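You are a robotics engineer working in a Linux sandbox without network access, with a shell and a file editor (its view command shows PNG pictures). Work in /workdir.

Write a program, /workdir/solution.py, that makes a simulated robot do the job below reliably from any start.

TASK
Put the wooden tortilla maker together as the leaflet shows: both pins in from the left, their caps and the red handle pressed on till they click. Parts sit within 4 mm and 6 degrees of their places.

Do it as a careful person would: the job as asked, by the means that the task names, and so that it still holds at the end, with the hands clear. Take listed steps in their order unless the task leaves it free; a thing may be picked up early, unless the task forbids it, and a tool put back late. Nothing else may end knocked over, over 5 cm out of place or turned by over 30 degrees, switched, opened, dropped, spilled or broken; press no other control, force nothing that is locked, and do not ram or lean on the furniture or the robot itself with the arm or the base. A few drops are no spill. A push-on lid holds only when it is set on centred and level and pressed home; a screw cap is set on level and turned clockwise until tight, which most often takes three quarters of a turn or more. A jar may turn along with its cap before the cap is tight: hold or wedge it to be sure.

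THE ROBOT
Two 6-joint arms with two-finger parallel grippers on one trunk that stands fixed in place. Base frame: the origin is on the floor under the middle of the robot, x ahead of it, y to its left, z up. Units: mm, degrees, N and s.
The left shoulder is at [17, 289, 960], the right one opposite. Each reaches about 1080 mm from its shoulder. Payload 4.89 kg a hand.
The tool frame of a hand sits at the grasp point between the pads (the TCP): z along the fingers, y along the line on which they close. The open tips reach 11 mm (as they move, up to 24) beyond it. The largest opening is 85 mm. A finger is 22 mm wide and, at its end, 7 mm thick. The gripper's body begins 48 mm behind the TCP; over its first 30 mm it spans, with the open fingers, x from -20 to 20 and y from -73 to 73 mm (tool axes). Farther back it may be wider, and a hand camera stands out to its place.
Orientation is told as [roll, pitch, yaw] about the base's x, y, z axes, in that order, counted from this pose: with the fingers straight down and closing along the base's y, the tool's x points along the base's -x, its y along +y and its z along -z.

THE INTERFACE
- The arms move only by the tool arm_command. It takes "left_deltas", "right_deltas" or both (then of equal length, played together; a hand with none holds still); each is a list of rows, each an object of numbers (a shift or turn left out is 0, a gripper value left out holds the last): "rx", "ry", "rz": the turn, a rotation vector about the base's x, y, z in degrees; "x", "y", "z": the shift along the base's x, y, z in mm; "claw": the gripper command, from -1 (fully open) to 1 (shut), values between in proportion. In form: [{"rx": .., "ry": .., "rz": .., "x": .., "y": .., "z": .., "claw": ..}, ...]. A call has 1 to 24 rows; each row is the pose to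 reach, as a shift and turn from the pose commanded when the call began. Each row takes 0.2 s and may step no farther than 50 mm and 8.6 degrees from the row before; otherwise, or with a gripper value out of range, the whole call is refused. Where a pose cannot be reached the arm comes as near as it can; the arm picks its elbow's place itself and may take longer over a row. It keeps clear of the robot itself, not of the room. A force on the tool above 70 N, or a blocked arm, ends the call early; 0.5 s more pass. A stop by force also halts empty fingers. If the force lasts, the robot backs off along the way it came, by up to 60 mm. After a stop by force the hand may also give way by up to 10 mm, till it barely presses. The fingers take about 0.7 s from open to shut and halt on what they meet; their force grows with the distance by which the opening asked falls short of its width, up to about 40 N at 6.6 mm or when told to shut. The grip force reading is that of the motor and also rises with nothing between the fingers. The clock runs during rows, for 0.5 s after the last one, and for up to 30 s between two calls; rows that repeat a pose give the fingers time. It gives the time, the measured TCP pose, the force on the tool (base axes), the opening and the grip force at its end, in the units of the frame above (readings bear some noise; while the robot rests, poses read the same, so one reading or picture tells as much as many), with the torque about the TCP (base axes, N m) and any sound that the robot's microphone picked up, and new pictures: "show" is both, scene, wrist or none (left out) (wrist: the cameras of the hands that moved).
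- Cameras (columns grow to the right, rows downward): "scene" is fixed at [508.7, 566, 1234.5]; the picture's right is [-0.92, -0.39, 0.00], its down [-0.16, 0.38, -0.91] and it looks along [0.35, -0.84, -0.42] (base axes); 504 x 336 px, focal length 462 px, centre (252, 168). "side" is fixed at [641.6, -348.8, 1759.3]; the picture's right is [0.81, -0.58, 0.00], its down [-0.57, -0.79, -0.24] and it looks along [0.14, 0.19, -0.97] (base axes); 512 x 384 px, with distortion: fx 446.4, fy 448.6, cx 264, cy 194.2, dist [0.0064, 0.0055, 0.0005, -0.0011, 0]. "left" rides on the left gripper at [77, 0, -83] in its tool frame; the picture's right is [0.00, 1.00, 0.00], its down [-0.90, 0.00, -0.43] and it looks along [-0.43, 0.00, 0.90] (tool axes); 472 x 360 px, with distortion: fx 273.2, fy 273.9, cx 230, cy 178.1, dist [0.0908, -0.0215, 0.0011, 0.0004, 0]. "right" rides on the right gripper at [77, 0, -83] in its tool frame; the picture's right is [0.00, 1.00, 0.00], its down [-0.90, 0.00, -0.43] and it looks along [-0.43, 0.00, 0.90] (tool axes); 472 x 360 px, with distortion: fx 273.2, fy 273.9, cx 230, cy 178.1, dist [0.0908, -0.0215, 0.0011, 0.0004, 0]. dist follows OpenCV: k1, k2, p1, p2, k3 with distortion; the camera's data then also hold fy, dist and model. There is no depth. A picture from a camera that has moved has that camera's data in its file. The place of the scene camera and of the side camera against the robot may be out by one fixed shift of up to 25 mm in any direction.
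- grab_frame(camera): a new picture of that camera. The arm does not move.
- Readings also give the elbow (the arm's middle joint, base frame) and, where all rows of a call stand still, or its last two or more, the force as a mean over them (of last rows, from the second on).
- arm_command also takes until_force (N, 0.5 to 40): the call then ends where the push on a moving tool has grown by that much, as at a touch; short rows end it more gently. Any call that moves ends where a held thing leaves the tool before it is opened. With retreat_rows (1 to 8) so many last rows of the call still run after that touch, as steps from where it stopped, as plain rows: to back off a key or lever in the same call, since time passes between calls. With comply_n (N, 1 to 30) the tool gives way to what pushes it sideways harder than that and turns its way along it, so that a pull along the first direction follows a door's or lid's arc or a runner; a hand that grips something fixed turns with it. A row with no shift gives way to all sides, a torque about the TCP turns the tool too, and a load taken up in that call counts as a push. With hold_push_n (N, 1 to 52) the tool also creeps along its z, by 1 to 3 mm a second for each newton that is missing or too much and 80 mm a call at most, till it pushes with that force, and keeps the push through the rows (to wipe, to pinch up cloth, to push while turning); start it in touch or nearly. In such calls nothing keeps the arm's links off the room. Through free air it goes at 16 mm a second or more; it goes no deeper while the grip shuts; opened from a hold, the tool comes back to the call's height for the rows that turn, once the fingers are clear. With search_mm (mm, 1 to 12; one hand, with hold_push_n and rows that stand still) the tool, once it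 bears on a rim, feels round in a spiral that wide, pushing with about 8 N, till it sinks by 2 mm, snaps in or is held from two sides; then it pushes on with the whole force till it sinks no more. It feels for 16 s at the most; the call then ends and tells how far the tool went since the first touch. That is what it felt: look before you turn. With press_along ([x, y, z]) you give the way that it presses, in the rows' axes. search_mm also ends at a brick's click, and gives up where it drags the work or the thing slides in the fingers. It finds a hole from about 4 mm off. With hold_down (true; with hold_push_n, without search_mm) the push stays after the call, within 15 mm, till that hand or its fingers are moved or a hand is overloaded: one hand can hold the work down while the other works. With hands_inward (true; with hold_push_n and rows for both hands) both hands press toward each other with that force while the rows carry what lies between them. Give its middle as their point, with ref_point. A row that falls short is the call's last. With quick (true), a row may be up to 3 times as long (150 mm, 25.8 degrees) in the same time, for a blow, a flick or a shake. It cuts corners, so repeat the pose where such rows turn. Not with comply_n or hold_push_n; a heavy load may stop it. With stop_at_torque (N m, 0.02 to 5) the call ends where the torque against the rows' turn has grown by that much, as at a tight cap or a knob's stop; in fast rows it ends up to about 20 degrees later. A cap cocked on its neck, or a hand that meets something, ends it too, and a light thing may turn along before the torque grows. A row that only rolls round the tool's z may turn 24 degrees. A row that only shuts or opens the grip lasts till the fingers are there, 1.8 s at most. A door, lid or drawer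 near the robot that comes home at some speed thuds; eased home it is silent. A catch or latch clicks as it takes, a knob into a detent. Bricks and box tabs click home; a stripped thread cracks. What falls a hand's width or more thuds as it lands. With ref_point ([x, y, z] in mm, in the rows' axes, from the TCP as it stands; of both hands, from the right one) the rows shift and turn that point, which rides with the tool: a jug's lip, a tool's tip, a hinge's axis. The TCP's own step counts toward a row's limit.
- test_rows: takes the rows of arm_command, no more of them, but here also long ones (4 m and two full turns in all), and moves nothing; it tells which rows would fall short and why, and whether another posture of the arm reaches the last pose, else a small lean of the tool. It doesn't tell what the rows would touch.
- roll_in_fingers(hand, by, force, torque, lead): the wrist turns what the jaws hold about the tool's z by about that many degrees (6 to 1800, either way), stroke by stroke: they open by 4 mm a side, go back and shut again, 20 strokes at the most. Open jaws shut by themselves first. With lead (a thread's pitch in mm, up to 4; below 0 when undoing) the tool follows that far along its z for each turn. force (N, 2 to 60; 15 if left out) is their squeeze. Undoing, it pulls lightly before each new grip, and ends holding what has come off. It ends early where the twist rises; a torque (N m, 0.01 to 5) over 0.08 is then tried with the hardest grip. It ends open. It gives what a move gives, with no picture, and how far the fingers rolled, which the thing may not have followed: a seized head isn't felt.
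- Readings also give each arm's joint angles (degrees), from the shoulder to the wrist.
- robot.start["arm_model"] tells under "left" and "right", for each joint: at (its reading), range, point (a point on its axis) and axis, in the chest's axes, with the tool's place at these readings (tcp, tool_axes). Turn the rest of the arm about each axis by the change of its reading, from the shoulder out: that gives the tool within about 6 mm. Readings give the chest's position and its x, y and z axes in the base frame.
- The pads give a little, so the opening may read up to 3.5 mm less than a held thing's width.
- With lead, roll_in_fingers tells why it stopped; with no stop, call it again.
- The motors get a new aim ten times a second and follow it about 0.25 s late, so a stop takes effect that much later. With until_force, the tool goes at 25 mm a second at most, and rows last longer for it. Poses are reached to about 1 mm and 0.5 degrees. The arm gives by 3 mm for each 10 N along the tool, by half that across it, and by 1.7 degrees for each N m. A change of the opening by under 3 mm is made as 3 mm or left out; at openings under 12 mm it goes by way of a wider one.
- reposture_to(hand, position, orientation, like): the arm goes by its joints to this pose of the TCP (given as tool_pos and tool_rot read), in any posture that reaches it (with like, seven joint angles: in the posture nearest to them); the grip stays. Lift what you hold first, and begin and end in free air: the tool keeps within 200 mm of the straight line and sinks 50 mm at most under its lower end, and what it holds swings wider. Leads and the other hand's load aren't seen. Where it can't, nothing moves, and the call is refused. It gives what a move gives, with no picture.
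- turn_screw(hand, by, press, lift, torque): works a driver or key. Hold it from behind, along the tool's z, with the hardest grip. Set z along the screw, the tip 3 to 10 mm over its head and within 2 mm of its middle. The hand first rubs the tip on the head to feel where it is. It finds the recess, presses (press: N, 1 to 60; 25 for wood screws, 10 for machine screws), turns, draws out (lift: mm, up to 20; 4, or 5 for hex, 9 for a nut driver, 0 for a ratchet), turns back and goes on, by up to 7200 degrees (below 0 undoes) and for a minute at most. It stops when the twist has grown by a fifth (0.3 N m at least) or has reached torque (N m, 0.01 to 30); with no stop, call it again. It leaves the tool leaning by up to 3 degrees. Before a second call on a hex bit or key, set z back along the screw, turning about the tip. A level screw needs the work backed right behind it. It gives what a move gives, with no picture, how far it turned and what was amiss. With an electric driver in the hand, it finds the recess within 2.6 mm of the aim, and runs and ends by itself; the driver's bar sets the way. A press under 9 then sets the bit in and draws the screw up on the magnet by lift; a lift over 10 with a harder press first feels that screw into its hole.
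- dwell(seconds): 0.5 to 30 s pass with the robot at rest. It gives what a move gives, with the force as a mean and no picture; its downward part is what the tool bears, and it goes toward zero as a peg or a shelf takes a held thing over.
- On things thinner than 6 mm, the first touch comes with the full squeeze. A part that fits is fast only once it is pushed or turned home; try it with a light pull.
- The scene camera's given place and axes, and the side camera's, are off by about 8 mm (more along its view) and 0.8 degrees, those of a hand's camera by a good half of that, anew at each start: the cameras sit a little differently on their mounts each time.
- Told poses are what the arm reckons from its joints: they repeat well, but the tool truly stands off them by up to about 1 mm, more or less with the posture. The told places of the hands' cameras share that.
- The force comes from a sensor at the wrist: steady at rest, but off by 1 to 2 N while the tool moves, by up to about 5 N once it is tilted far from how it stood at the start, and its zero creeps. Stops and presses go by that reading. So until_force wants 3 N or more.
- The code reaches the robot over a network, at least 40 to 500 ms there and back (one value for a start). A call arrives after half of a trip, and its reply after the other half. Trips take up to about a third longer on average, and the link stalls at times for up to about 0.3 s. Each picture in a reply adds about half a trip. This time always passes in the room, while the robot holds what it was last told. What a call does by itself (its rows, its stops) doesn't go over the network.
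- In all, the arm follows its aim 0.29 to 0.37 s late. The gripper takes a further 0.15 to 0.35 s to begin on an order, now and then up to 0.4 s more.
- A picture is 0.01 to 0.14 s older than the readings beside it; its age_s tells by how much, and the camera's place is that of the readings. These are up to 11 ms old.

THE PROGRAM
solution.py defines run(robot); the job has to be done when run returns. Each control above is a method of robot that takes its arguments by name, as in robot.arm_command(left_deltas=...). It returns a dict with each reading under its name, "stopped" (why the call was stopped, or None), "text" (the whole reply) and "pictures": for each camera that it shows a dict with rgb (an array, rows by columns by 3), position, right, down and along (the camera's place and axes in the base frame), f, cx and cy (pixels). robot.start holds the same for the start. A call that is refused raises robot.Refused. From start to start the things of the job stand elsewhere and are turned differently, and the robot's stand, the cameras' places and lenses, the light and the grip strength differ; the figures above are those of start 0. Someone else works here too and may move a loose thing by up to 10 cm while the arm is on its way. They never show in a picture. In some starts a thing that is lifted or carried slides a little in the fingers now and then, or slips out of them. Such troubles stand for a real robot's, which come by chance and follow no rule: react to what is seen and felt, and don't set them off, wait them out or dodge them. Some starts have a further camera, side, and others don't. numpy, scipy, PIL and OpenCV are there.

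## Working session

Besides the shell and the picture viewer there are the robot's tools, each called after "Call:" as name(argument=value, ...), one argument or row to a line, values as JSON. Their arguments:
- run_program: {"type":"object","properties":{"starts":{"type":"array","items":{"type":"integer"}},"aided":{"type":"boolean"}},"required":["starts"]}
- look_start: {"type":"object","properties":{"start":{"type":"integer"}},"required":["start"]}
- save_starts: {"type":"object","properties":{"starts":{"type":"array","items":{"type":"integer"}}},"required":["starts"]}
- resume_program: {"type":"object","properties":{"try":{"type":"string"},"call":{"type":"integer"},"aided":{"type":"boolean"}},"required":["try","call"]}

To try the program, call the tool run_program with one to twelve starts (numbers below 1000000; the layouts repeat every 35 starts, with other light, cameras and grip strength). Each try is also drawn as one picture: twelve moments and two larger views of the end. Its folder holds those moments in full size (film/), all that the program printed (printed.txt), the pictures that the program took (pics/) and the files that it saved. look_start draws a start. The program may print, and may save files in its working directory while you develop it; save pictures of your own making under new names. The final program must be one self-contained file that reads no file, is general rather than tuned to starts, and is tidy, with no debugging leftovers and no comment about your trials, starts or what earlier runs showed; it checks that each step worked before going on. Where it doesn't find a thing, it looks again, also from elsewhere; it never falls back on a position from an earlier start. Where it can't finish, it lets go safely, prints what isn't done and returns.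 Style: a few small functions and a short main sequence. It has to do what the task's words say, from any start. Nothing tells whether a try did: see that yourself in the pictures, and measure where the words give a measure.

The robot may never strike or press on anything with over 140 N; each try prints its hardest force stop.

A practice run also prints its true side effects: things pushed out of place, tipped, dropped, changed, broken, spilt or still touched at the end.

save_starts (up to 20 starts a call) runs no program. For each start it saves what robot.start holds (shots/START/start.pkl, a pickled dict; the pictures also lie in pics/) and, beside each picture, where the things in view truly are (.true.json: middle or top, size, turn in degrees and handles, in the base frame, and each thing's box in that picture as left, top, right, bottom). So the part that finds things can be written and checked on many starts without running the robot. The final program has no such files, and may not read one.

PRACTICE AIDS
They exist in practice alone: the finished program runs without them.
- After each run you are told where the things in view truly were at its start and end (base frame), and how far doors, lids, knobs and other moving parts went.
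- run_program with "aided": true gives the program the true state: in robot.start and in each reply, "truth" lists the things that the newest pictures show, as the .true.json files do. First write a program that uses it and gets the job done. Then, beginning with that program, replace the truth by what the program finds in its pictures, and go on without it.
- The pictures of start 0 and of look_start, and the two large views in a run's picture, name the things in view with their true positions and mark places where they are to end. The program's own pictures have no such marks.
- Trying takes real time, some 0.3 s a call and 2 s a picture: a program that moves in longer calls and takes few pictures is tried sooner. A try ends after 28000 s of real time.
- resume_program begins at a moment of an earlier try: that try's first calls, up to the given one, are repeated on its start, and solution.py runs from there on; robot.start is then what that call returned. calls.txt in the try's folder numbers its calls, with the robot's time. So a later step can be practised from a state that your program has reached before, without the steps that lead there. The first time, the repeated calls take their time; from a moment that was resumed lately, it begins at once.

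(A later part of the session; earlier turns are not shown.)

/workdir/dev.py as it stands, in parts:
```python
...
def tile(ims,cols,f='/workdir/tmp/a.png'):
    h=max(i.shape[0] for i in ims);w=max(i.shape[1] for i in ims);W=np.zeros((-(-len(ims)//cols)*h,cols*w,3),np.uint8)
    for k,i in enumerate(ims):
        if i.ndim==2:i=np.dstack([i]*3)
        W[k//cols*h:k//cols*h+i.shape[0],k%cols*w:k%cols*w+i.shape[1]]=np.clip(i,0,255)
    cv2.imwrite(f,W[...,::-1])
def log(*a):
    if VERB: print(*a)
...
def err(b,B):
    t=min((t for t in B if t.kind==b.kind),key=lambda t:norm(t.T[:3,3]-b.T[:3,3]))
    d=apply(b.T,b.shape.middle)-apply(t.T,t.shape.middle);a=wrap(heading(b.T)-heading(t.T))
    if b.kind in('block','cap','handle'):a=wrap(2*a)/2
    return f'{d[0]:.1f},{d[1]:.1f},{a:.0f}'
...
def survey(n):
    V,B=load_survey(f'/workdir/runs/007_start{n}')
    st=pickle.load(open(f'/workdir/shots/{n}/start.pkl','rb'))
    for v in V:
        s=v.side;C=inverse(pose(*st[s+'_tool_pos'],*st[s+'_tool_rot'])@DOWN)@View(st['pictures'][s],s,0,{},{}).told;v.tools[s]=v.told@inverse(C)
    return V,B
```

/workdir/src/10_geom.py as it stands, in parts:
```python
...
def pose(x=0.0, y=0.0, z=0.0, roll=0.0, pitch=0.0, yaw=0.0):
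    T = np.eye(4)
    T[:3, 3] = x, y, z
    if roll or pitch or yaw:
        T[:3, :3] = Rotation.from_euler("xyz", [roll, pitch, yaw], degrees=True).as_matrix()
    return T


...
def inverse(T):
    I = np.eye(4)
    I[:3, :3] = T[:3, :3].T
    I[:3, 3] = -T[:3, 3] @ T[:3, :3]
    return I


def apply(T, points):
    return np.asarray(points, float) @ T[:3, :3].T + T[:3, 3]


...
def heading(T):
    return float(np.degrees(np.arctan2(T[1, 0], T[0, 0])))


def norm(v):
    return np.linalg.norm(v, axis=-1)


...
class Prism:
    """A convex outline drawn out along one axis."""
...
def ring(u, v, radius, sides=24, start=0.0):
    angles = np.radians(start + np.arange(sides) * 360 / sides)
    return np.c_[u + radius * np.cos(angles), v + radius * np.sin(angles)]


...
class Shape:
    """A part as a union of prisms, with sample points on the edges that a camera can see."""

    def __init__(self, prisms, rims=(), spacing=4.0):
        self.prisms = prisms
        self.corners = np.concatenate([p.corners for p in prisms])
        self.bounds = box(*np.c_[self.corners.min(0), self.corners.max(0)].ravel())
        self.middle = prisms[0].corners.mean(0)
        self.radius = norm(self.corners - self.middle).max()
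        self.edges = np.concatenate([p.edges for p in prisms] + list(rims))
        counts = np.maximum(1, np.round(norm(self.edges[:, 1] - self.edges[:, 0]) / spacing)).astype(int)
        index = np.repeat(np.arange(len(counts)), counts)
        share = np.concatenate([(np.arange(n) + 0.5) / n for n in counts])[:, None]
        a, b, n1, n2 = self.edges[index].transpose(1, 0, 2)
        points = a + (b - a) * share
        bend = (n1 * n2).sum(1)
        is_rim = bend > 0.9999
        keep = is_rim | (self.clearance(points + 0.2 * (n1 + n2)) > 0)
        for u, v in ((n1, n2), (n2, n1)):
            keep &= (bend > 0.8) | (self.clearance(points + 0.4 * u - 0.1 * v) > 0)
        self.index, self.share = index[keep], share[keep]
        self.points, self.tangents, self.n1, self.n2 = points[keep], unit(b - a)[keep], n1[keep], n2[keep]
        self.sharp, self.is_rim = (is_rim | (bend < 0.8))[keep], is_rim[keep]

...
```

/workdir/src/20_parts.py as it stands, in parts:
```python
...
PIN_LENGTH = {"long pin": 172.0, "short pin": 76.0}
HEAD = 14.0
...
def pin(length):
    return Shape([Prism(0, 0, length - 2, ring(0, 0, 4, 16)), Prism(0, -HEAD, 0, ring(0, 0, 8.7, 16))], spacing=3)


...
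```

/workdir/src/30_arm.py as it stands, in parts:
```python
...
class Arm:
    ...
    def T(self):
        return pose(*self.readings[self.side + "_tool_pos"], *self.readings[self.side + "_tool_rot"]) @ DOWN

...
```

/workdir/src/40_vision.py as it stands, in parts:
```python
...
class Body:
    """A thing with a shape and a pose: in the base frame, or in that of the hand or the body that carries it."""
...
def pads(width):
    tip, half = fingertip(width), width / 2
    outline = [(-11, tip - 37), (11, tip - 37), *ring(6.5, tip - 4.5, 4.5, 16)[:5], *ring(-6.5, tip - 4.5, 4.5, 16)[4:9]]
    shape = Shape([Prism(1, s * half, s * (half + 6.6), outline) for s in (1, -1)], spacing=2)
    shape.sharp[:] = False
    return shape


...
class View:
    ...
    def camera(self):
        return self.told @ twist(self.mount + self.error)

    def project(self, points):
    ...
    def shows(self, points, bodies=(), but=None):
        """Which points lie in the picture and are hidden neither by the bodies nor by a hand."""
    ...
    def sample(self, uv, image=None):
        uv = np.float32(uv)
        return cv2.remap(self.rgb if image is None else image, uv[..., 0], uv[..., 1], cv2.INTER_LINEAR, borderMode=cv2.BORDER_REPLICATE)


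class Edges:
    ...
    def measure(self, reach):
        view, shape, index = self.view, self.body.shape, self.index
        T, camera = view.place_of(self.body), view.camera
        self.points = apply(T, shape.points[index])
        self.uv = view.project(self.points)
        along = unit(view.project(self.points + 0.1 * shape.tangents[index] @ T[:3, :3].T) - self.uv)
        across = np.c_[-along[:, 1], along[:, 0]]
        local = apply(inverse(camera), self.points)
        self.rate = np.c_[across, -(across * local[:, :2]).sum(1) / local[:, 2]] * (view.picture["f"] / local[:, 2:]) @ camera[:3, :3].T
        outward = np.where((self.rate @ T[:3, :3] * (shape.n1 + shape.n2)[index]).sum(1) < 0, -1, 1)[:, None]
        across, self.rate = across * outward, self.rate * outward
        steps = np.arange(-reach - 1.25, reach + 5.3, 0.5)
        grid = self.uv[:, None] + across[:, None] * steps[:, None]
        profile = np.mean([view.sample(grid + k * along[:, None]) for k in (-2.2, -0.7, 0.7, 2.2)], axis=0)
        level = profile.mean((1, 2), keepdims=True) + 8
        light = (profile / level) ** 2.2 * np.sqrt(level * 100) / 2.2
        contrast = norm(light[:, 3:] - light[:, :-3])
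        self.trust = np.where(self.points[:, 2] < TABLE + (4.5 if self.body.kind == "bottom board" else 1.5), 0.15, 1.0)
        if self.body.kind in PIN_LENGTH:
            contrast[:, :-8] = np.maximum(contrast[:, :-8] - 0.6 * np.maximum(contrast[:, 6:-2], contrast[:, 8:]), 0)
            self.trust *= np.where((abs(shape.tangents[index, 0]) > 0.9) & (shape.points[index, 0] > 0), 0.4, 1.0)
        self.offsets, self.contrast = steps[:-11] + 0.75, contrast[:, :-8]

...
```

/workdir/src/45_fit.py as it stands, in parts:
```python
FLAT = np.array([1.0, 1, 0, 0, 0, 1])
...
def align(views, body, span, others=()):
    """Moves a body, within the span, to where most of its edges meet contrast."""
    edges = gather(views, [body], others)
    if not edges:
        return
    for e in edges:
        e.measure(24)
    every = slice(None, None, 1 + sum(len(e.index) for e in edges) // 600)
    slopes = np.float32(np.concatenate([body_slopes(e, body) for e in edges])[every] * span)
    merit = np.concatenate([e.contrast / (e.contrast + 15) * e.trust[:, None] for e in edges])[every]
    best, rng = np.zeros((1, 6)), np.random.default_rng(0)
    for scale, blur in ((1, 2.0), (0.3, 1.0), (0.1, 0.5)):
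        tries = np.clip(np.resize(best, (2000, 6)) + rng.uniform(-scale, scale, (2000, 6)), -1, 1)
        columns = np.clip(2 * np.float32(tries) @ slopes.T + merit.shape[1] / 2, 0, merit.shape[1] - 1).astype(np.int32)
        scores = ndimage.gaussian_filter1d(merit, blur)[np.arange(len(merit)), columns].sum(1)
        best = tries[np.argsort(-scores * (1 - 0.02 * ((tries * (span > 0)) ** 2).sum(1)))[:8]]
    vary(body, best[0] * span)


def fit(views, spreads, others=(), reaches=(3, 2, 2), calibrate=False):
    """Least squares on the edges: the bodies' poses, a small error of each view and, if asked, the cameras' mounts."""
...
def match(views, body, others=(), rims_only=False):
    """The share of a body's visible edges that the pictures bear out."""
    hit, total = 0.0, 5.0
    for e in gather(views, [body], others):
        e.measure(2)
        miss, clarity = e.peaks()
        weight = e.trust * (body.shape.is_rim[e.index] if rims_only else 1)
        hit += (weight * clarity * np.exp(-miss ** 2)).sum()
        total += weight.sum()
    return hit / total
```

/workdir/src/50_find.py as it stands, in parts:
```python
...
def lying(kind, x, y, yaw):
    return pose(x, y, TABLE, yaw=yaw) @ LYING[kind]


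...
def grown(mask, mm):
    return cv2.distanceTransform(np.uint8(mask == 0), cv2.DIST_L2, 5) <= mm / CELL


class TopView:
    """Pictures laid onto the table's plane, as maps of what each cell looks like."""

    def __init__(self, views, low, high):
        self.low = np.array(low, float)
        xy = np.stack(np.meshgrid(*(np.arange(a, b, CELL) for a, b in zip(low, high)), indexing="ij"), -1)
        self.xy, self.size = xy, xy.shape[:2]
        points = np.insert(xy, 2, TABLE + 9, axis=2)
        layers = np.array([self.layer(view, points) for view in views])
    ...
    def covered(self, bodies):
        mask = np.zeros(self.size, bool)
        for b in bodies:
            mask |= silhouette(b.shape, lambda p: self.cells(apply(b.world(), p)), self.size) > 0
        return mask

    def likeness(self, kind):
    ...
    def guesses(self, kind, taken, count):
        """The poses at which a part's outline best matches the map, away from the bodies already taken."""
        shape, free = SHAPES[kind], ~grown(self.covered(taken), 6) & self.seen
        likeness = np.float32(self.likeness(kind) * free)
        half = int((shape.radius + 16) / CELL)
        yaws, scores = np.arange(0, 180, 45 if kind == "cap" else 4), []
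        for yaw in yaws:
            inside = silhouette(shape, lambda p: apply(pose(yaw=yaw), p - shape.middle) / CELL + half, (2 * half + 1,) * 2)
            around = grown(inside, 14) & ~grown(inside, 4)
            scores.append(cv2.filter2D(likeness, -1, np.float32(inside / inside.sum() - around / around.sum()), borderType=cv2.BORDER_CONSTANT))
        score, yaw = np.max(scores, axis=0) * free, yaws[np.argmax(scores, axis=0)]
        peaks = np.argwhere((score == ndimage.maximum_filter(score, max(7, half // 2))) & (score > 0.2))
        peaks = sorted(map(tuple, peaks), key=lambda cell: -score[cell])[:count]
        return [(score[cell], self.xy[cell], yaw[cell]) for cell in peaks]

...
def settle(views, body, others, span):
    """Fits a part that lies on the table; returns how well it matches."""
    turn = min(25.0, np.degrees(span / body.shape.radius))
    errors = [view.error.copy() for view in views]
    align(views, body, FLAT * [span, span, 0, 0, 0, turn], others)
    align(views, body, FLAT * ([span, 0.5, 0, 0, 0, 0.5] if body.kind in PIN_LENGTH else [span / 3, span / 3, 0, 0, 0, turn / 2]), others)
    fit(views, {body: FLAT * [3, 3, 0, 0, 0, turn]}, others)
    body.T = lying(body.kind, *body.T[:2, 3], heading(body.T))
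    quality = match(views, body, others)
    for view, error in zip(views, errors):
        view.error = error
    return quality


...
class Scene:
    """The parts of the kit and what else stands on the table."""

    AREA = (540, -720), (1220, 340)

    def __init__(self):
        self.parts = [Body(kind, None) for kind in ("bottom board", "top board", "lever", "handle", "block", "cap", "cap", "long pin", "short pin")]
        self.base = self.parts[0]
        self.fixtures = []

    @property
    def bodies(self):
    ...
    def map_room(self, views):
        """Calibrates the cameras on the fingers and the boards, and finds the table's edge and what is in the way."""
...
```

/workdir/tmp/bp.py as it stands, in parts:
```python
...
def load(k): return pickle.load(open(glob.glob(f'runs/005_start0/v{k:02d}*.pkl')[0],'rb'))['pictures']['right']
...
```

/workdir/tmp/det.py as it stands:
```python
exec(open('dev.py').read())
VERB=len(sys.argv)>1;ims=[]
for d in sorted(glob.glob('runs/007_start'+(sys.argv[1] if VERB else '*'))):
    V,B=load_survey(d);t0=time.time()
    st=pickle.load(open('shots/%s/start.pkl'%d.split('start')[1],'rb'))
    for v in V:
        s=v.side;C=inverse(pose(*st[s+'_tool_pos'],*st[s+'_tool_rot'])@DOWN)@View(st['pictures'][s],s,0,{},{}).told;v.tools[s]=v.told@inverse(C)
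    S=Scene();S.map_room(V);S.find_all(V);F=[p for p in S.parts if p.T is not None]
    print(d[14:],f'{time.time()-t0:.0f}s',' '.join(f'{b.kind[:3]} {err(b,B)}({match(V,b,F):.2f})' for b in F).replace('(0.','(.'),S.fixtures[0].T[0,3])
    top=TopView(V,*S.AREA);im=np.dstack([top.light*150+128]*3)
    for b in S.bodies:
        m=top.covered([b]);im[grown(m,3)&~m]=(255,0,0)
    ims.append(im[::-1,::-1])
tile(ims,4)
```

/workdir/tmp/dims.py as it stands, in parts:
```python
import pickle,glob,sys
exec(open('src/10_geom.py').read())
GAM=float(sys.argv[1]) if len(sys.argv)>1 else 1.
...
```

View /workdir/tmp/a.png

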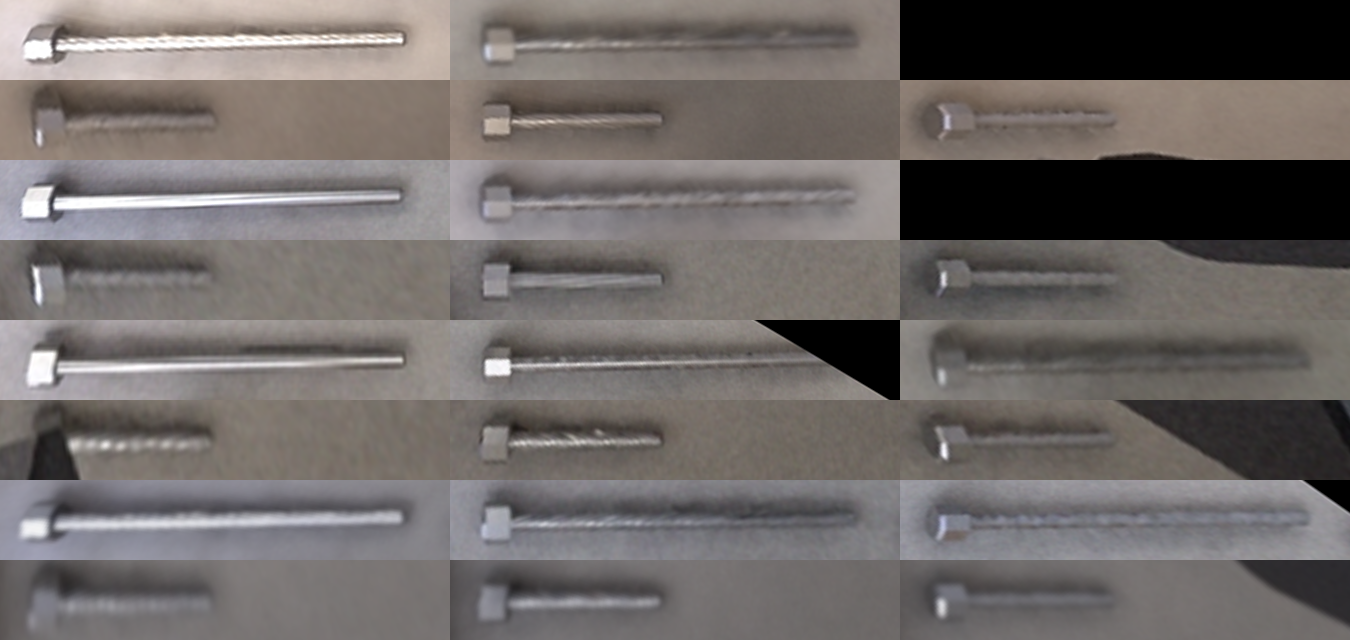

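```bash
cd /workdir && cat > tmp/pn.py <<'E'
exec(open('dev.py').read())
import os
if not os.path.exists('tmp/mounts.pkl'):
    M={}
    for n in (0,1,2,3,5,7,8,11,15,20,30,34):
        V,B=survey(n);S=Scene();S.map_room(V);M[n]=[(v.mount.copy(),v.error.copy()) for v in V]
    pickle.dump(M,open('tmp/mounts.pkl','wb'))
M=pickle.load(open('tmp/mounts.pkl','rb'))
rng=np.random.default_rng(1)
for n in M:
    V,B=survey(n);o=''
    for v,(m,e) in zip(V,M[n]):v.mount[:]=m;v.error=e
    for t in B:
        if 'pin' not in t.kind: continue
        O=[b for b in B if b is not t]
        o+=f' | {match(V,t,O):.2f}'
        for fl in (0,0,180):
            m=pose(*t.shape.middle);T=t.T@m@pose(*rng.uniform(-1,1,2)*[9,3],yaw=fl+rng.uniform(-3,3))@inverse(m)
            b=Body(t.kind,lying(t.kind,*T[:2,3],heading(T)));q=settle(V,b,O,12);o+=f' {err(b,B)}({q:.2f})'
    print(n,o)
E
python3 tmp/pn.py
```

```text
0  | 0.47 0.2,0.2,-1(0.55) 0.1,0.2,-1(0.55) 3.3,10.3,179(0.39) | 0.30 0.6,0.9,4(0.36) 0.8,0.9,3(0.36) 2.7,11.0,174(0.26)
1  | 0.32 1.6,0.3,-1(0.35) 2.4,0.5,-0(0.34) 0.5,8.5,177(0.21) | 0.32 -5.6,-2.0,0(0.37) 1.4,2.3,1(0.43) -10.7,7.0,178(0.24)
2  | 0.37 -4.7,0.1,-1(0.46) -4.8,0.1,-1(0.47) -4.3,15.8,177(0.38) | 0.37 -1.7,1.1,0(0.44) -1.5,0.9,-0(0.44) -4.2,6.6,172(0.28)
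3  | 0.30 2.2,-0.5,0(0.33) 1.4,-0.7,-1(0.35) -8.2,12.8,178(0.24) | 0.49 1.5,-1.4,3(0.51) 1.7,-1.4,3(0.51) -0.5,-7.0,174(0.24)
5  | 0.32 -1.3,0.2,-2(0.40) -1.2,0.1,-2(0.39) -1.3,6.5,177(0.36) | 0.37 -7.1,2.5,-1(0.51) -7.5,2.7,-1(0.50) -1.1,15.2,172(0.40)
7  | 0.35 1.5,0.1,-0(0.39) 1.3,0.1,-0(0.38) 1.7,9.6,177(0.27) | 0.28 -7.4,0.3,1(0.35) -7.6,0.1,1(0.34) -7.4,9.3,175(0.24)
8  | 0.25 -5.9,2.0,-1(0.35) 2.2,0.8,-1(0.49) -0.7,3.3,178(0.29) | 0.43 0.4,0.5,-2(0.51) -0.1,0.5,-2(0.51) -6.7,6.6,175(0.31)
11  | 0.41 0.8,-0.6,-0(0.48) 0.8,-0.6,-0(0.48) 4.4,12.0,178(0.37) | 0.39 1.3,0.5,0(0.49) -6.5,-0.7,-2(0.44) -7.3,6.1,176(0.29)
15  | 0.34 0.3,0.3,-1(0.41) 0.1,0.4,-1(0.41) 2.2,9.1,179(0.25) | 0.41 -6.9,-2.2,1(0.36) -5.3,-1.6,-4(0.35) -12.5,10.9,178(0.28)
20  | 0.34 0.6,1.3,-1(0.45) 0.6,1.2,-1(0.45) 0.3,21.1,177(0.25) | 0.38 -0.2,1.0,2(0.45) -0.2,1.0,2(0.46) -11.0,5.0,178(0.33)
30  | 0.30 1.5,-0.8,-1(0.39) 1.5,-0.7,-1(0.39) -4.2,0.4,179(0.26) | 0.30 -6.7,-2.7,1(0.43) -6.3,1.3,-1(0.40) -5.8,10.9,173(0.37)
34  | 0.32 -0.4,-0.9,-1(0.38) -0.4,-1.0,-1(0.38) 3.7,-2.4,-180(0.21) | 0.30 -0.8,1.1,-3(0.40) 0.1,1.7,3(0.39) 1.4,15.6,171(0.28)
```

```bash
cd /workdir && python3 - <<'E'
p='src/40_vision.py';s=open(p).read()
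s=s.replace("""        if self.body.kind in PIN_LENGTH:
            contrast[:, :-8] = np.maximum(contrast[:, :-8] - 0.6 * np.maximum(contrast[:, 6:-2], contrast[:, 8:]), 0)
""","""        merit = contrast / (contrast + 15)
        if self.body.kind in PIN_LENGTH:
            # Bright steel shows many lines of its own: its outline is where they end.
            merit = ndimage.correlate1d(merit, np.r_[np.zeros(3), np.full(6, 1 / 6), 0, np.full(7, -1 / 7)], mode="nearest")
            contrast[:, :-8] = np.maximum(contrast[:, :-8] - 0.6 * np.maximum(contrast[:, 6:-2], contrast[:, 8:]), 0)
""")
s=s.replace("self.offsets, self.contrast = steps[:-11] + 0.75, contrast[:, :-8]","self.offsets, self.contrast, self.merit = steps[:-11] + 0.75, contrast[:, :-8], merit[:, :-8]")
open(p,'w').write(s)
p='src/45_fit.py';s=open(p).read()
s=s.replace("e.contrast / (e.contrast + 15) * e.trust","e.merit * e.trust")
open(p,'w').write(s)
E
python3 tmp/pn.py
```

```text
0  | 0.47 0.1,0.1,-1(0.56) 0.1,0.2,-1(0.55) 3.3,10.4,179(0.39) | 0.30 -1.0,0.7,-1(0.35) -0.9,0.3,-3(0.39) 1.0,11.7,177(0.21)
1  | 0.32 -2.1,13.2,-0(0.25) -2.1,13.2,-0(0.25) 3.5,-4.6,178(0.18) | 0.32 -4.7,11.6,3(0.29) 1.3,2.1,1(0.43) 3.1,-0.5,178(0.22)
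2  | 0.37 0.1,0.0,-1(0.44) -0.0,-0.0,-1(0.45) 1.3,9.3,177(0.25) | 0.37 -1.3,1.2,-1(0.43) 4.9,2.2,-10(0.22) 6.0,-6.3,175(0.18)
3  | 0.30 -1.8,11.6,-0(0.22) 1.0,-0.8,-1(0.37) -0.3,4.8,177(0.22) | 0.49 0.6,-1.1,2(0.51) 1.4,-1.3,3(0.51) 5.0,1.5,176(0.27)
5  | 0.32 -1.5,12.0,-2(0.25) -1.7,12.0,-1(0.22) -0.9,2.7,177(0.30) | 0.37 -2.8,1.1,0(0.44) -3.5,1.3,1(0.46) 0.7,11.7,177(0.30)
7  | 0.35 1.5,0.1,-0(0.39) 2.6,11.6,1(0.25) 2.7,9.1,176(0.31) | 0.28 2.5,0.9,1(0.32) 2.5,1.0,1(0.32) 0.7,14.6,171(0.21)
8  | 0.25 2.2,0.9,-1(0.48) 2.7,13.2,-1(0.22) 2.1,3.8,180(0.30) | 0.43 0.1,0.5,-2(0.51) -0.1,0.5,-2(0.51) 0.4,7.1,171(0.28)
11  | 0.41 -1.8,-13.6,-0(0.34) -1.8,-13.6,-0(0.34) 0.5,0.6,179(0.32) | 0.39 1.3,0.4,0(0.49) 1.3,0.4,0(0.49) -2.7,6.3,170(0.22)
15  | 0.34 0.4,0.3,-1(0.40) 0.5,0.4,-1(0.39) 1.1,9.8,177(0.25) | 0.41 6.7,-10.9,1(0.26) 0.2,1.0,1(0.45) -0.9,4.4,177(0.24)
20  | 0.34 0.2,13.3,-1(0.25) 0.0,13.4,-0(0.24) 0.0,3.7,176(0.21) | 0.38 -2.0,-0.3,-1(0.45) -1.9,-0.3,-1(0.44) 0.6,-2.6,178(0.21)
30  | 0.30 1.4,-13.3,-1(0.28) 1.5,-0.8,-1(0.39) 0.9,6.9,177(0.25) | 0.30 2.3,12.7,1(0.24) 2.5,12.7,1(0.24) 3.5,9.8,171(0.32)
34  | 0.32 -0.4,-0.8,-1(0.38) -0.4,-0.8,-1(0.38) 0.5,-1.5,178(0.24) | 0.30 1.7,1.2,0(0.42) 2.0,14.0,0(0.24) 2.3,4.9,177(0.25)
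```

```bash
cd /workdir && python3 - <<'E'
p='src/45_fit.py';s=open(p).read()
s+='''

def slide(views, body, span, others=()):
    """Moves a pin along itself to where its ends are borne out best."""
    def quality(T):
        body.T = T
        return match(views, body, others)
    body.T = max([body.T @ pose(x) for x in np.linspace(-span, span, 2 * int(span / 1.5) + 1)], key=quality)
'''
open(p,'w').write(s)
p='src/50_find.py';s=open(p).read()
a=s.index("    align(views, body, FLAT * [span, span, 0");b=s.index("    fit(views, {body: FLAT * [3, 3")
s=s[:a]+'''    if body.kind in PIN_LENGTH:
        align(views, body, FLAT * [0, span / 2, 0, 0, 0, turn / 2], others)
        slide(views, body, span, others)
        align(views, body, FLAT * [0, 2, 0, 0, 0, 2], others)
    else:
        for share in (1, 0.5):
            align(views, body, FLAT * [span, span, 0, 0, 0, turn] * share, others)
'''+s[b:]
s=s.replace("AREA = (540, -720), (1220, 340)","AREA = (540, -720), (1220, 300)")
s=s.replace("~grown(self.covered(taken), 6) & self.seen\n","~grown(self.covered(taken), 6) & ndimage.binary_erosion(self.seen, iterations=4)\n")
open(p,'w').write(s)
p='src/20_parts.py';s=open(p).read()
s=s.replace("""    return Shape([Prism(0, 0, length - 2, ring(0, 0, 4, 16)), Prism(0, -HEAD, 0, ring(0, 0, 8.7, 16))], spacing=3)""","""    return Shape([Prism(0, 0, length - 2, ring(0, 0, 4, 16)), Prism(0, -HEAD, 0, ring(0, 0, 8.7, 16))], spacing=2.5, outline_only=True)""")
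open(p,'w').write(s)
p='src/10_geom.py';s=open(p).read()
s=s.replace("rims=(), spacing=4.0):","rims=(), spacing=4.0, outline_only=False):").replace("(is_rim | (bend < 0.8))[keep], is_rim","(is_rim | (bend < 0.8))[keep] & (not outline_only), is_rim")
open(p,'w').write(s)
p='src/40_vision.py';s=open(p).read()
s=s.replace("""    shape = Shape([Prism(1, s * half, s * (half + 6.6), outline) for s in (1, -1)], spacing=2)
    shape.sharp[:] = False
    return shape""","""    return Shape([Prism(1, s * half, s * (half + 6.6), outline) for s in (1, -1)], spacing=2, outline_only=True)""")
open(p,'w').write(s)
E
python3 tmp/pn.py; python3 tmp/det.py
```

```text
0  | 0.47 -0.0,-0.4,-1(0.57) -0.1,-0.4,-1(0.57) 1.8,5.8,179(0.42) | 0.25 -0.6,-0.1,-3(0.35) -0.6,0.1,-3(0.35) 0.6,4.6,173(0.26)
1  | 0.30 0.8,-0.2,-1(0.37) 1.0,-0.1,-1(0.36) 0.1,2.7,176(0.23) | 0.30 1.6,1.8,1(0.39) 1.6,1.8,1(0.39) 1.2,2.4,177(0.23)
2  | 0.36 0.1,-0.4,-1(0.44) -0.2,-0.4,-1(0.46) 1.9,8.1,179(0.26) | 0.37 0.4,0.3,-2(0.35) 2.5,4.3,6(0.25) -0.7,2.7,175(0.21)
3  | 0.27 1.1,-1.0,-1(0.35) 1.1,-0.9,-1(0.35) -1.9,13.2,176(0.26) | 0.42 1.2,-2.2,4(0.49) 1.5,-2.2,4(0.49) 4.8,1.8,175(0.28)
5  | 0.30 -0.1,-0.8,-1(0.34) -0.9,-0.8,-2(0.39) -1.1,6.5,177(0.35) | 0.29 -3.3,1.4,-0(0.43) -2.7,1.4,6(0.39) 4.1,14.3,168(0.31)
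7  | 0.32 1.5,-0.2,-1(0.38) 1.6,-0.2,-1(0.37) 3.6,13.8,176(0.32) | 0.26 2.5,-0.1,0(0.31) 2.8,-0.3,0(0.32) 0.7,15.0,171(0.24)
8  | 0.24 2.1,0.4,-1(0.49) 2.0,0.4,-1(0.48) 2.3,4.6,180(0.32) | 0.40 0.7,0.4,-2(0.50) 1.3,0.5,-1(0.50) -0.5,14.6,172(0.32)
11  | 0.37 0.8,-0.9,-1(0.46) 0.9,-0.9,-1(0.47) 0.5,0.5,179(0.36) | 0.35 1.4,-0.1,0(0.46) 1.4,-0.1,0(0.46) -2.9,12.5,171(0.29)
15  | 0.31 0.2,-0.2,-1(0.39) 1.2,-0.0,-2(0.36) 1.0,-1.1,177(0.25) | 0.40 0.3,0.5,1(0.42) 0.6,0.3,1(0.41) 0.1,2.2,177(0.25)
20  | 0.33 0.6,0.7,-1(0.45) 0.6,0.8,-1(0.45) 0.6,15.3,176(0.32) | 0.34 -1.6,-0.6,-1(0.40) -0.1,0.3,2(0.40) -2.9,3.6,179(0.24)
30  | 0.27 1.4,-0.9,-1(0.39) 1.5,-0.8,-1(0.38) 1.2,0.4,178(0.24) | 0.28 2.6,-1.8,-1(0.38) 2.8,-1.2,-1(0.38) 3.3,11.2,172(0.32)
34  | 0.31 -0.4,-0.8,-1(0.38) -0.5,-0.8,-1(0.39) 1.9,-4.7,179(0.24) | 0.30 1.8,0.6,0(0.41) 1.9,0.7,0(0.41) 2.0,3.8,177(0.29)
0 13s bot 0.3,0.0,-0(.76) top -0.1,0.6,-0(.77) lev -0.0,0.3,0(.72) han 0.1,0.8,1(.72) blo 0.4,0.5,-0(.89) cap -0.7,0.5,8(.54) cap 0.3,-0.3,12(.57) lon 0.1,-0.4,-1(.52) sho 0.4,14.8,169(.32) 652.5
1 13s bot -0.0,0.4,0(.77) top 0.2,0.9,-1(.81) lev 0.3,0.4,0(.74) han 0.8,0.5,1(.74) blo 0.7,0.5,0(.85) cap 0.1,1.0,14(.62) cap 0.2,0.8,10(.62) lon 1.6,0.5,-1(.32) sho -4.2,11.3,3(.30) 650.0
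11 11s bot 0.5,-0.8,-0(.75) top 0.6,-0.0,-0(.76) lev 0.1,0.0,0(.74) han -0.4,0.1,2(.73) blo 0.2,-0.3,0(.88) cap 0.1,-0.3,12(.61) cap 0.7,-0.2,12(.58) lon 0.9,-0.8,-1(.45) sho 0.3,824.0,83(.37) 602.5
15 11s bot 0.0,0.7,-0(.76) top -0.0,-0.4,0(.74) lev 0.4,-0.1,-0(.73) han -0.1,0.3,1(.78) blo -0.3,-0.2,0(.88) cap -0.1,0.7,12(.63) cap -0.1,0.8,12(.58) lon 2.0,1.4,-2(.31) sho -11.1,-0.6,9(.24) 650.0
2 12s bot -0.2,0.6,0(.76) top -0.4,-0.5,0(.79) lev -0.6,0.8,-0(.73) han -0.1,1.1,1(.73) blo -0.6,-0.1,-0(.81) cap -0.1,0.4,12(.58) cap -0.5,1.2,11(.60) lon 0.0,-0.3,-1(.44) sho -85.1,494.3,137(.31) 650.0
20 12s bot -0.1,0.3,0(.77) top 0.3,0.2,0(.80) lev -0.6,0.6,0(.76) han -0.2,0.8,2(.71) blo -0.0,0.5,0(.84) cap -0.6,0.4,12(.67) cap -0.8,0.9,13(.64) lon 0.6,5.2,-1(.31) sho -7.6,12.3,1(.31) 597.5
3 13s bot 0.6,-0.5,-0(.74) top 0.1,-0.8,-0(.81) lev 1.2,0.4,-0(.72) han 0.7,-0.0,2(.77) blo 0.9,-0.9,-0(.84) cap 0.6,-0.3,13(.61) cap 0.3,-0.7,10(.58) lon 1.1,-0.9,-1(.32) sho -0.5,-0.3,-1(.46) 650.0
30 11s bot 0.2,0.5,-0(.75) top 0.6,-0.1,0(.75) lev 0.7,0.4,-0(.72) han -0.0,1.7,1(.82) blo 0.0,-0.3,0(.79) cap 0.7,0.8,12(.71) cap -0.2,0.4,13(.61) lon 1.5,10.3,-1(.29) sho -54.8,799.0,94(.41) 652.5
34 13s bot 0.1,0.4,-0(.75) top 0.1,1.1,1(.78) lev 0.7,1.1,-0(.71) han -0.1,0.7,1(.65) blo 0.3,-0.2,-0(.82) cap -0.0,1.2,14(.57) cap -0.2,0.7,13(.67) lon -4.2,11.1,-1(.27) sho 106.4,478.0,165(.56) 602.5
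5 11s bot -1.1,1.0,-0(.79) top -0.2,0.6,0(.84) lev -0.4,0.3,-1(.75) han -0.0,1.4,1(.73) blo -0.6,0.3,0(.87) cap -1.0,0.8,11(.64) cap -0.6,0.9,14(.62) lon -0.9,-0.2,-2(.38) sho 162.3,519.8,-82(.21) 602.5
7 11s bot -0.6,-0.0,0(.72) top 0.0,-0.0,-1(.80) lev -0.4,-0.2,-0(.71) han -0.1,0.0,2(.77) blo 0.6,-0.8,-0(.81) cap 0.1,-0.0,12(.58) cap -0.4,0.9,15(.55) lon 3.7,13.6,176(.31) sho -40.4,493.1,164(.33) 650.0
8 10s bot 0.6,0.6,0(.76) top -15.7,3.2,0(.41) lev 0.5,0.7,-0(.76) han 0.4,0.7,2(.83) blo 1.1,0.6,0(.88) cap 0.3,1.5,13(.64) cap 0.7,0.8,13(.61) lon 2.0,0.6,-0(.41) sho 0.6,0.3,-2(.49) 597.5
```

```bash
cd /workdir && python3 - <<'E'
p='src/45_fit.py';s=open(p).read()
s=s.replace("""        hit += (weight * clarity * np.exp(-miss ** 2)).sum()
""","""        hit += weight @ (2.5 * e.merit[:, 4] if body.kind in PIN_LENGTH else clarity * np.exp(-miss ** 2))
""")
open(p,'w').write(s)
p='src/50_find.py';s=open(p).read()
s=s.replace("""        likeness = np.float32(self.likeness(kind) * free)
""","""        likeness = np.float32(self.likeness(kind))
""")
s=s.replace("""            scores.append(cv2.filter2D(likeness, -1, np.float32(inside / inside.sum() - around / around.sum()), borderType=cv2.BORDER_CONSTANT))
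""","""            scores.append(mean_over(likeness * free, inside) - mean_over(likeness * np.where(free, 1, 0.5), around))
""")
s=s.replace("""class TopView:""","""def mean_over(image, mask):
    return cv2.filter2D(np.float32(image), -1, np.float32(mask / mask.sum()), borderType=cv2.BORDER_REPLICATE)


class TopView:""")
s=s.replace("likeness = np.float32(self.likeness(kind))","likeness = self.likeness(kind)")
open(p,'w').write(s)
E
python3 tmp/pn.py; python3 tmp/det.py | sed 's/bot.*lon/lon/'; python3 tmp/det.py 8 | grep -E "top|pin"
```

```text
0  | 0.41 -0.0,-0.4,-1(0.40) -0.1,-0.4,-1(0.39) -3.9,-12.5,179(0.36) | 0.78 -0.6,-0.1,-3(0.67) -0.6,0.1,-3(0.66) 0.7,4.7,173(0.41)
1  | 0.34 0.8,-0.2,-1(0.45) 1.0,-0.0,-1(0.46) -0.1,3.1,176(0.35) | 0.23 1.9,1.4,1(0.28) 1.7,1.7,1(0.26) 1.2,2.5,176(0.18)
2  | 0.41 0.1,-0.4,-1(0.50) -0.2,-0.4,-1(0.46) 1.9,8.1,179(0.49) | 0.07 1.9,0.4,-4(0.19) 2.5,4.3,6(0.18) 4.2,-1.9,-179(0.18)
3  | 0.42 1.3,-0.9,-1(0.47) 1.2,-0.9,-1(0.47) -0.2,5.9,177(0.35) | 0.64 1.0,-2.0,4(0.55) -0.4,-0.8,1(0.58) 4.8,1.8,175(0.51)
5  | 0.39 -0.1,-0.4,-1(0.45) -0.9,-0.8,-2(0.35) -0.9,2.0,177(0.34) | 0.61 -3.4,1.1,0(0.42) -6.0,-12.6,4(0.49) 2.3,10.9,169(0.55)
7  | 0.42 1.5,-0.2,-1(0.43) 1.3,-0.2,-0(0.42) 0.8,2.3,178(0.41) | 0.39 2.6,0.1,1(0.37) 4.0,-4.5,-1(0.28) 1.6,8.9,171(0.25)
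8  | 0.55 2.1,0.6,-1(0.43) 1.8,0.5,-0(0.49) 0.5,-3.3,180(0.40) | 0.47 0.7,0.4,-2(0.49) 0.3,0.3,-2(0.47) 1.3,4.9,175(0.37)
11  | 0.24 2.9,10.0,-0(0.31) 0.9,-0.9,-1(0.33) 0.5,0.6,179(0.29) | 0.28 1.4,-0.1,0(0.23) 1.5,-0.2,0(0.23) 1.4,1.0,177(0.18)
15  | 0.37 0.2,-0.1,-1(0.48) 1.2,0.1,-2(0.49) 0.9,-7.1,177(0.41) | 0.26 4.8,-7.2,0(0.25) 0.6,0.3,1(0.27) -0.0,2.6,176(0.20)
20  | 0.42 0.6,0.7,-1(0.46) 0.6,0.8,-1(0.46) 0.7,7.2,178(0.42) | 0.44 -1.5,-0.7,-1(0.44) -0.1,0.2,2(0.39) -1.6,0.9,177(0.33)
30  | 0.34 1.4,-0.8,-1(0.52) 1.5,-0.7,-1(0.53) 1.2,4.7,177(0.41) | 0.36 2.7,-2.6,-1(0.37) 2.8,-2.4,-1(0.35) 0.3,-4.4,167(0.28)
34  | 0.54 -0.4,-0.8,-1(0.42) -0.5,-0.8,-1(0.40) 3.5,-2.9,-180(0.35) | 0.56 -0.8,0.4,-3(0.48) 1.9,0.5,0(0.46) 1.9,3.9,177(0.40)
0 14s lon 3.7,11.6,-0(.39) sho 1.0,7.5,-2(.48) 652.5
1 12s lon 1.6,0.5,-1(.44) sho -7.6,14.1,168(.28) 650.0
11 10s lon 2.9,9.9,0(.31) sho 7.6,825.5,83(.59) 602.5
15 10s lon 1.1,12.2,-0(.46) sho -21.0,10.0,-171(.25) 650.0
2 11s lon 0.0,-0.3,-1(.49) sho -83.3,424.3,-31(.35) 650.0
20 10s lon 0.2,7.5,177(.44) sho -5.9,9.7,1(.36) 597.5
3 11s lon -1.3,9.8,-0(.45) sho 0.3,-0.8,1(.63) 650.0
30 10s lon 1.5,10.0,-1(.50) sho -46.2,800.0,95(.60) 652.5
34 10s lon -0.0,-0.3,-0(.56) sho 1.9,0.6,0(.46) 602.5
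5 10s lon -1.4,18.4,176(.41) sho 190.8,777.8,122(.35) 602.5
7 10s lon 2.5,7.5,176(.38) sho -40.5,493.2,164(.37) 650.0
8 9s lon 2.0,0.6,-0(.48) sho -1.4,14.5,170(.40) 597.5
    top board 0.61 0.45 [937.  -1.] 172
    top board 0.61 0.24 [829. 112.] -98
    top board 0.61 0.41 [733.  28.] -8
    top board 0.61 0.17 [803. -78.] 83
    top board 0.61 0.31 [913.   3.] 172
    top board 0.61 0.26 [830. 112.] -98
    top board 0.61 0.41 [734.  27.] -8
    top board 0.61 0.19 [803. -77.] 82
found top board 0.25 
    long pin 0.87 0.44 [ 639. -223.] 77
    long pin 0.87 0.47 [677. -62.] -103
found long pin 0.41 
    short pin 0.64 0.17 [1120.  -17.] 142
    short pin 0.64 0.11 [1071.   18.] -32
    short pin 0.62 0.39 [ 907. -516.] 91
    short pin 0.62 0.37 [ 900. -447.] -80
    short pin 0.59 0.07 [1151.   46.] 173
    short pin 0.59 0.13 [1097.   49.] 1
    short pin 0.38 0.12 [1115. -610.] 144
    short pin 0.38 0.16 [1066. -575.] -27
found short pin 0.24 
8 10s bot 0.6,0.6,0(.76) top -15.7,3.2,0(.41) lev 0.5,0.7,-0(.76) han 0.4,0.7,2(.83) blo 1.1,0.6,0(.88) cap 0.3,1.5,13(.64) cap 0.7,0.8,13(.61) lon 2.0,0.6,-0(.48) sho -1.4,14.5,170(.40) 597.5
```

```bash
cd /workdir && cat > tmp/lk.py <<'E'
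exec(open('dev.py').read())
ims=[];M=pickle.load(open('tmp/mounts.pkl','rb'))
for n in (1,2,11,20,30,7):
    V,B=survey(n)
    for v,(m,e) in zip(V,M[n]):v.mount[:]=m;v.error=e
    for b in B:
        if 'pin' not in b.kind: continue
        x,y=np.meshgrid(np.arange(-30,195,.5),np.arange(-20,20,.5))
        P=apply(b.T,np.stack([x,y,0*x],-1));A=np.zeros((3,)+x.shape);W=0
        for v in V:
            w=v.shows(P.reshape(-1,3),[o for o in B if o is not b]).reshape(x.shape)*norm(P-v.camera[:3,3])**-4.
            g=np.log(v.rgb.mean(2)+10)
            e1=np.hypot(*np.gradient(g));e2=abs(g-cv2.GaussianBlur(g,(0,0),1.5));e3=g-cv2.morphologyEx(g,cv2.MORPH_OPEN,np.ones((21,21),np.uint8))
            for k,(e,s) in enumerate(((e1,.04),(e2,.025),(e3,.15))):A[k]+=w*v.sample(v.project(P),np.float32(e/(e+s)))
            W=W+w
        ims+=list(A/W*350)
tile(ims,3)
E
python3 tmp/lk.py
```

```text
(no output)
```

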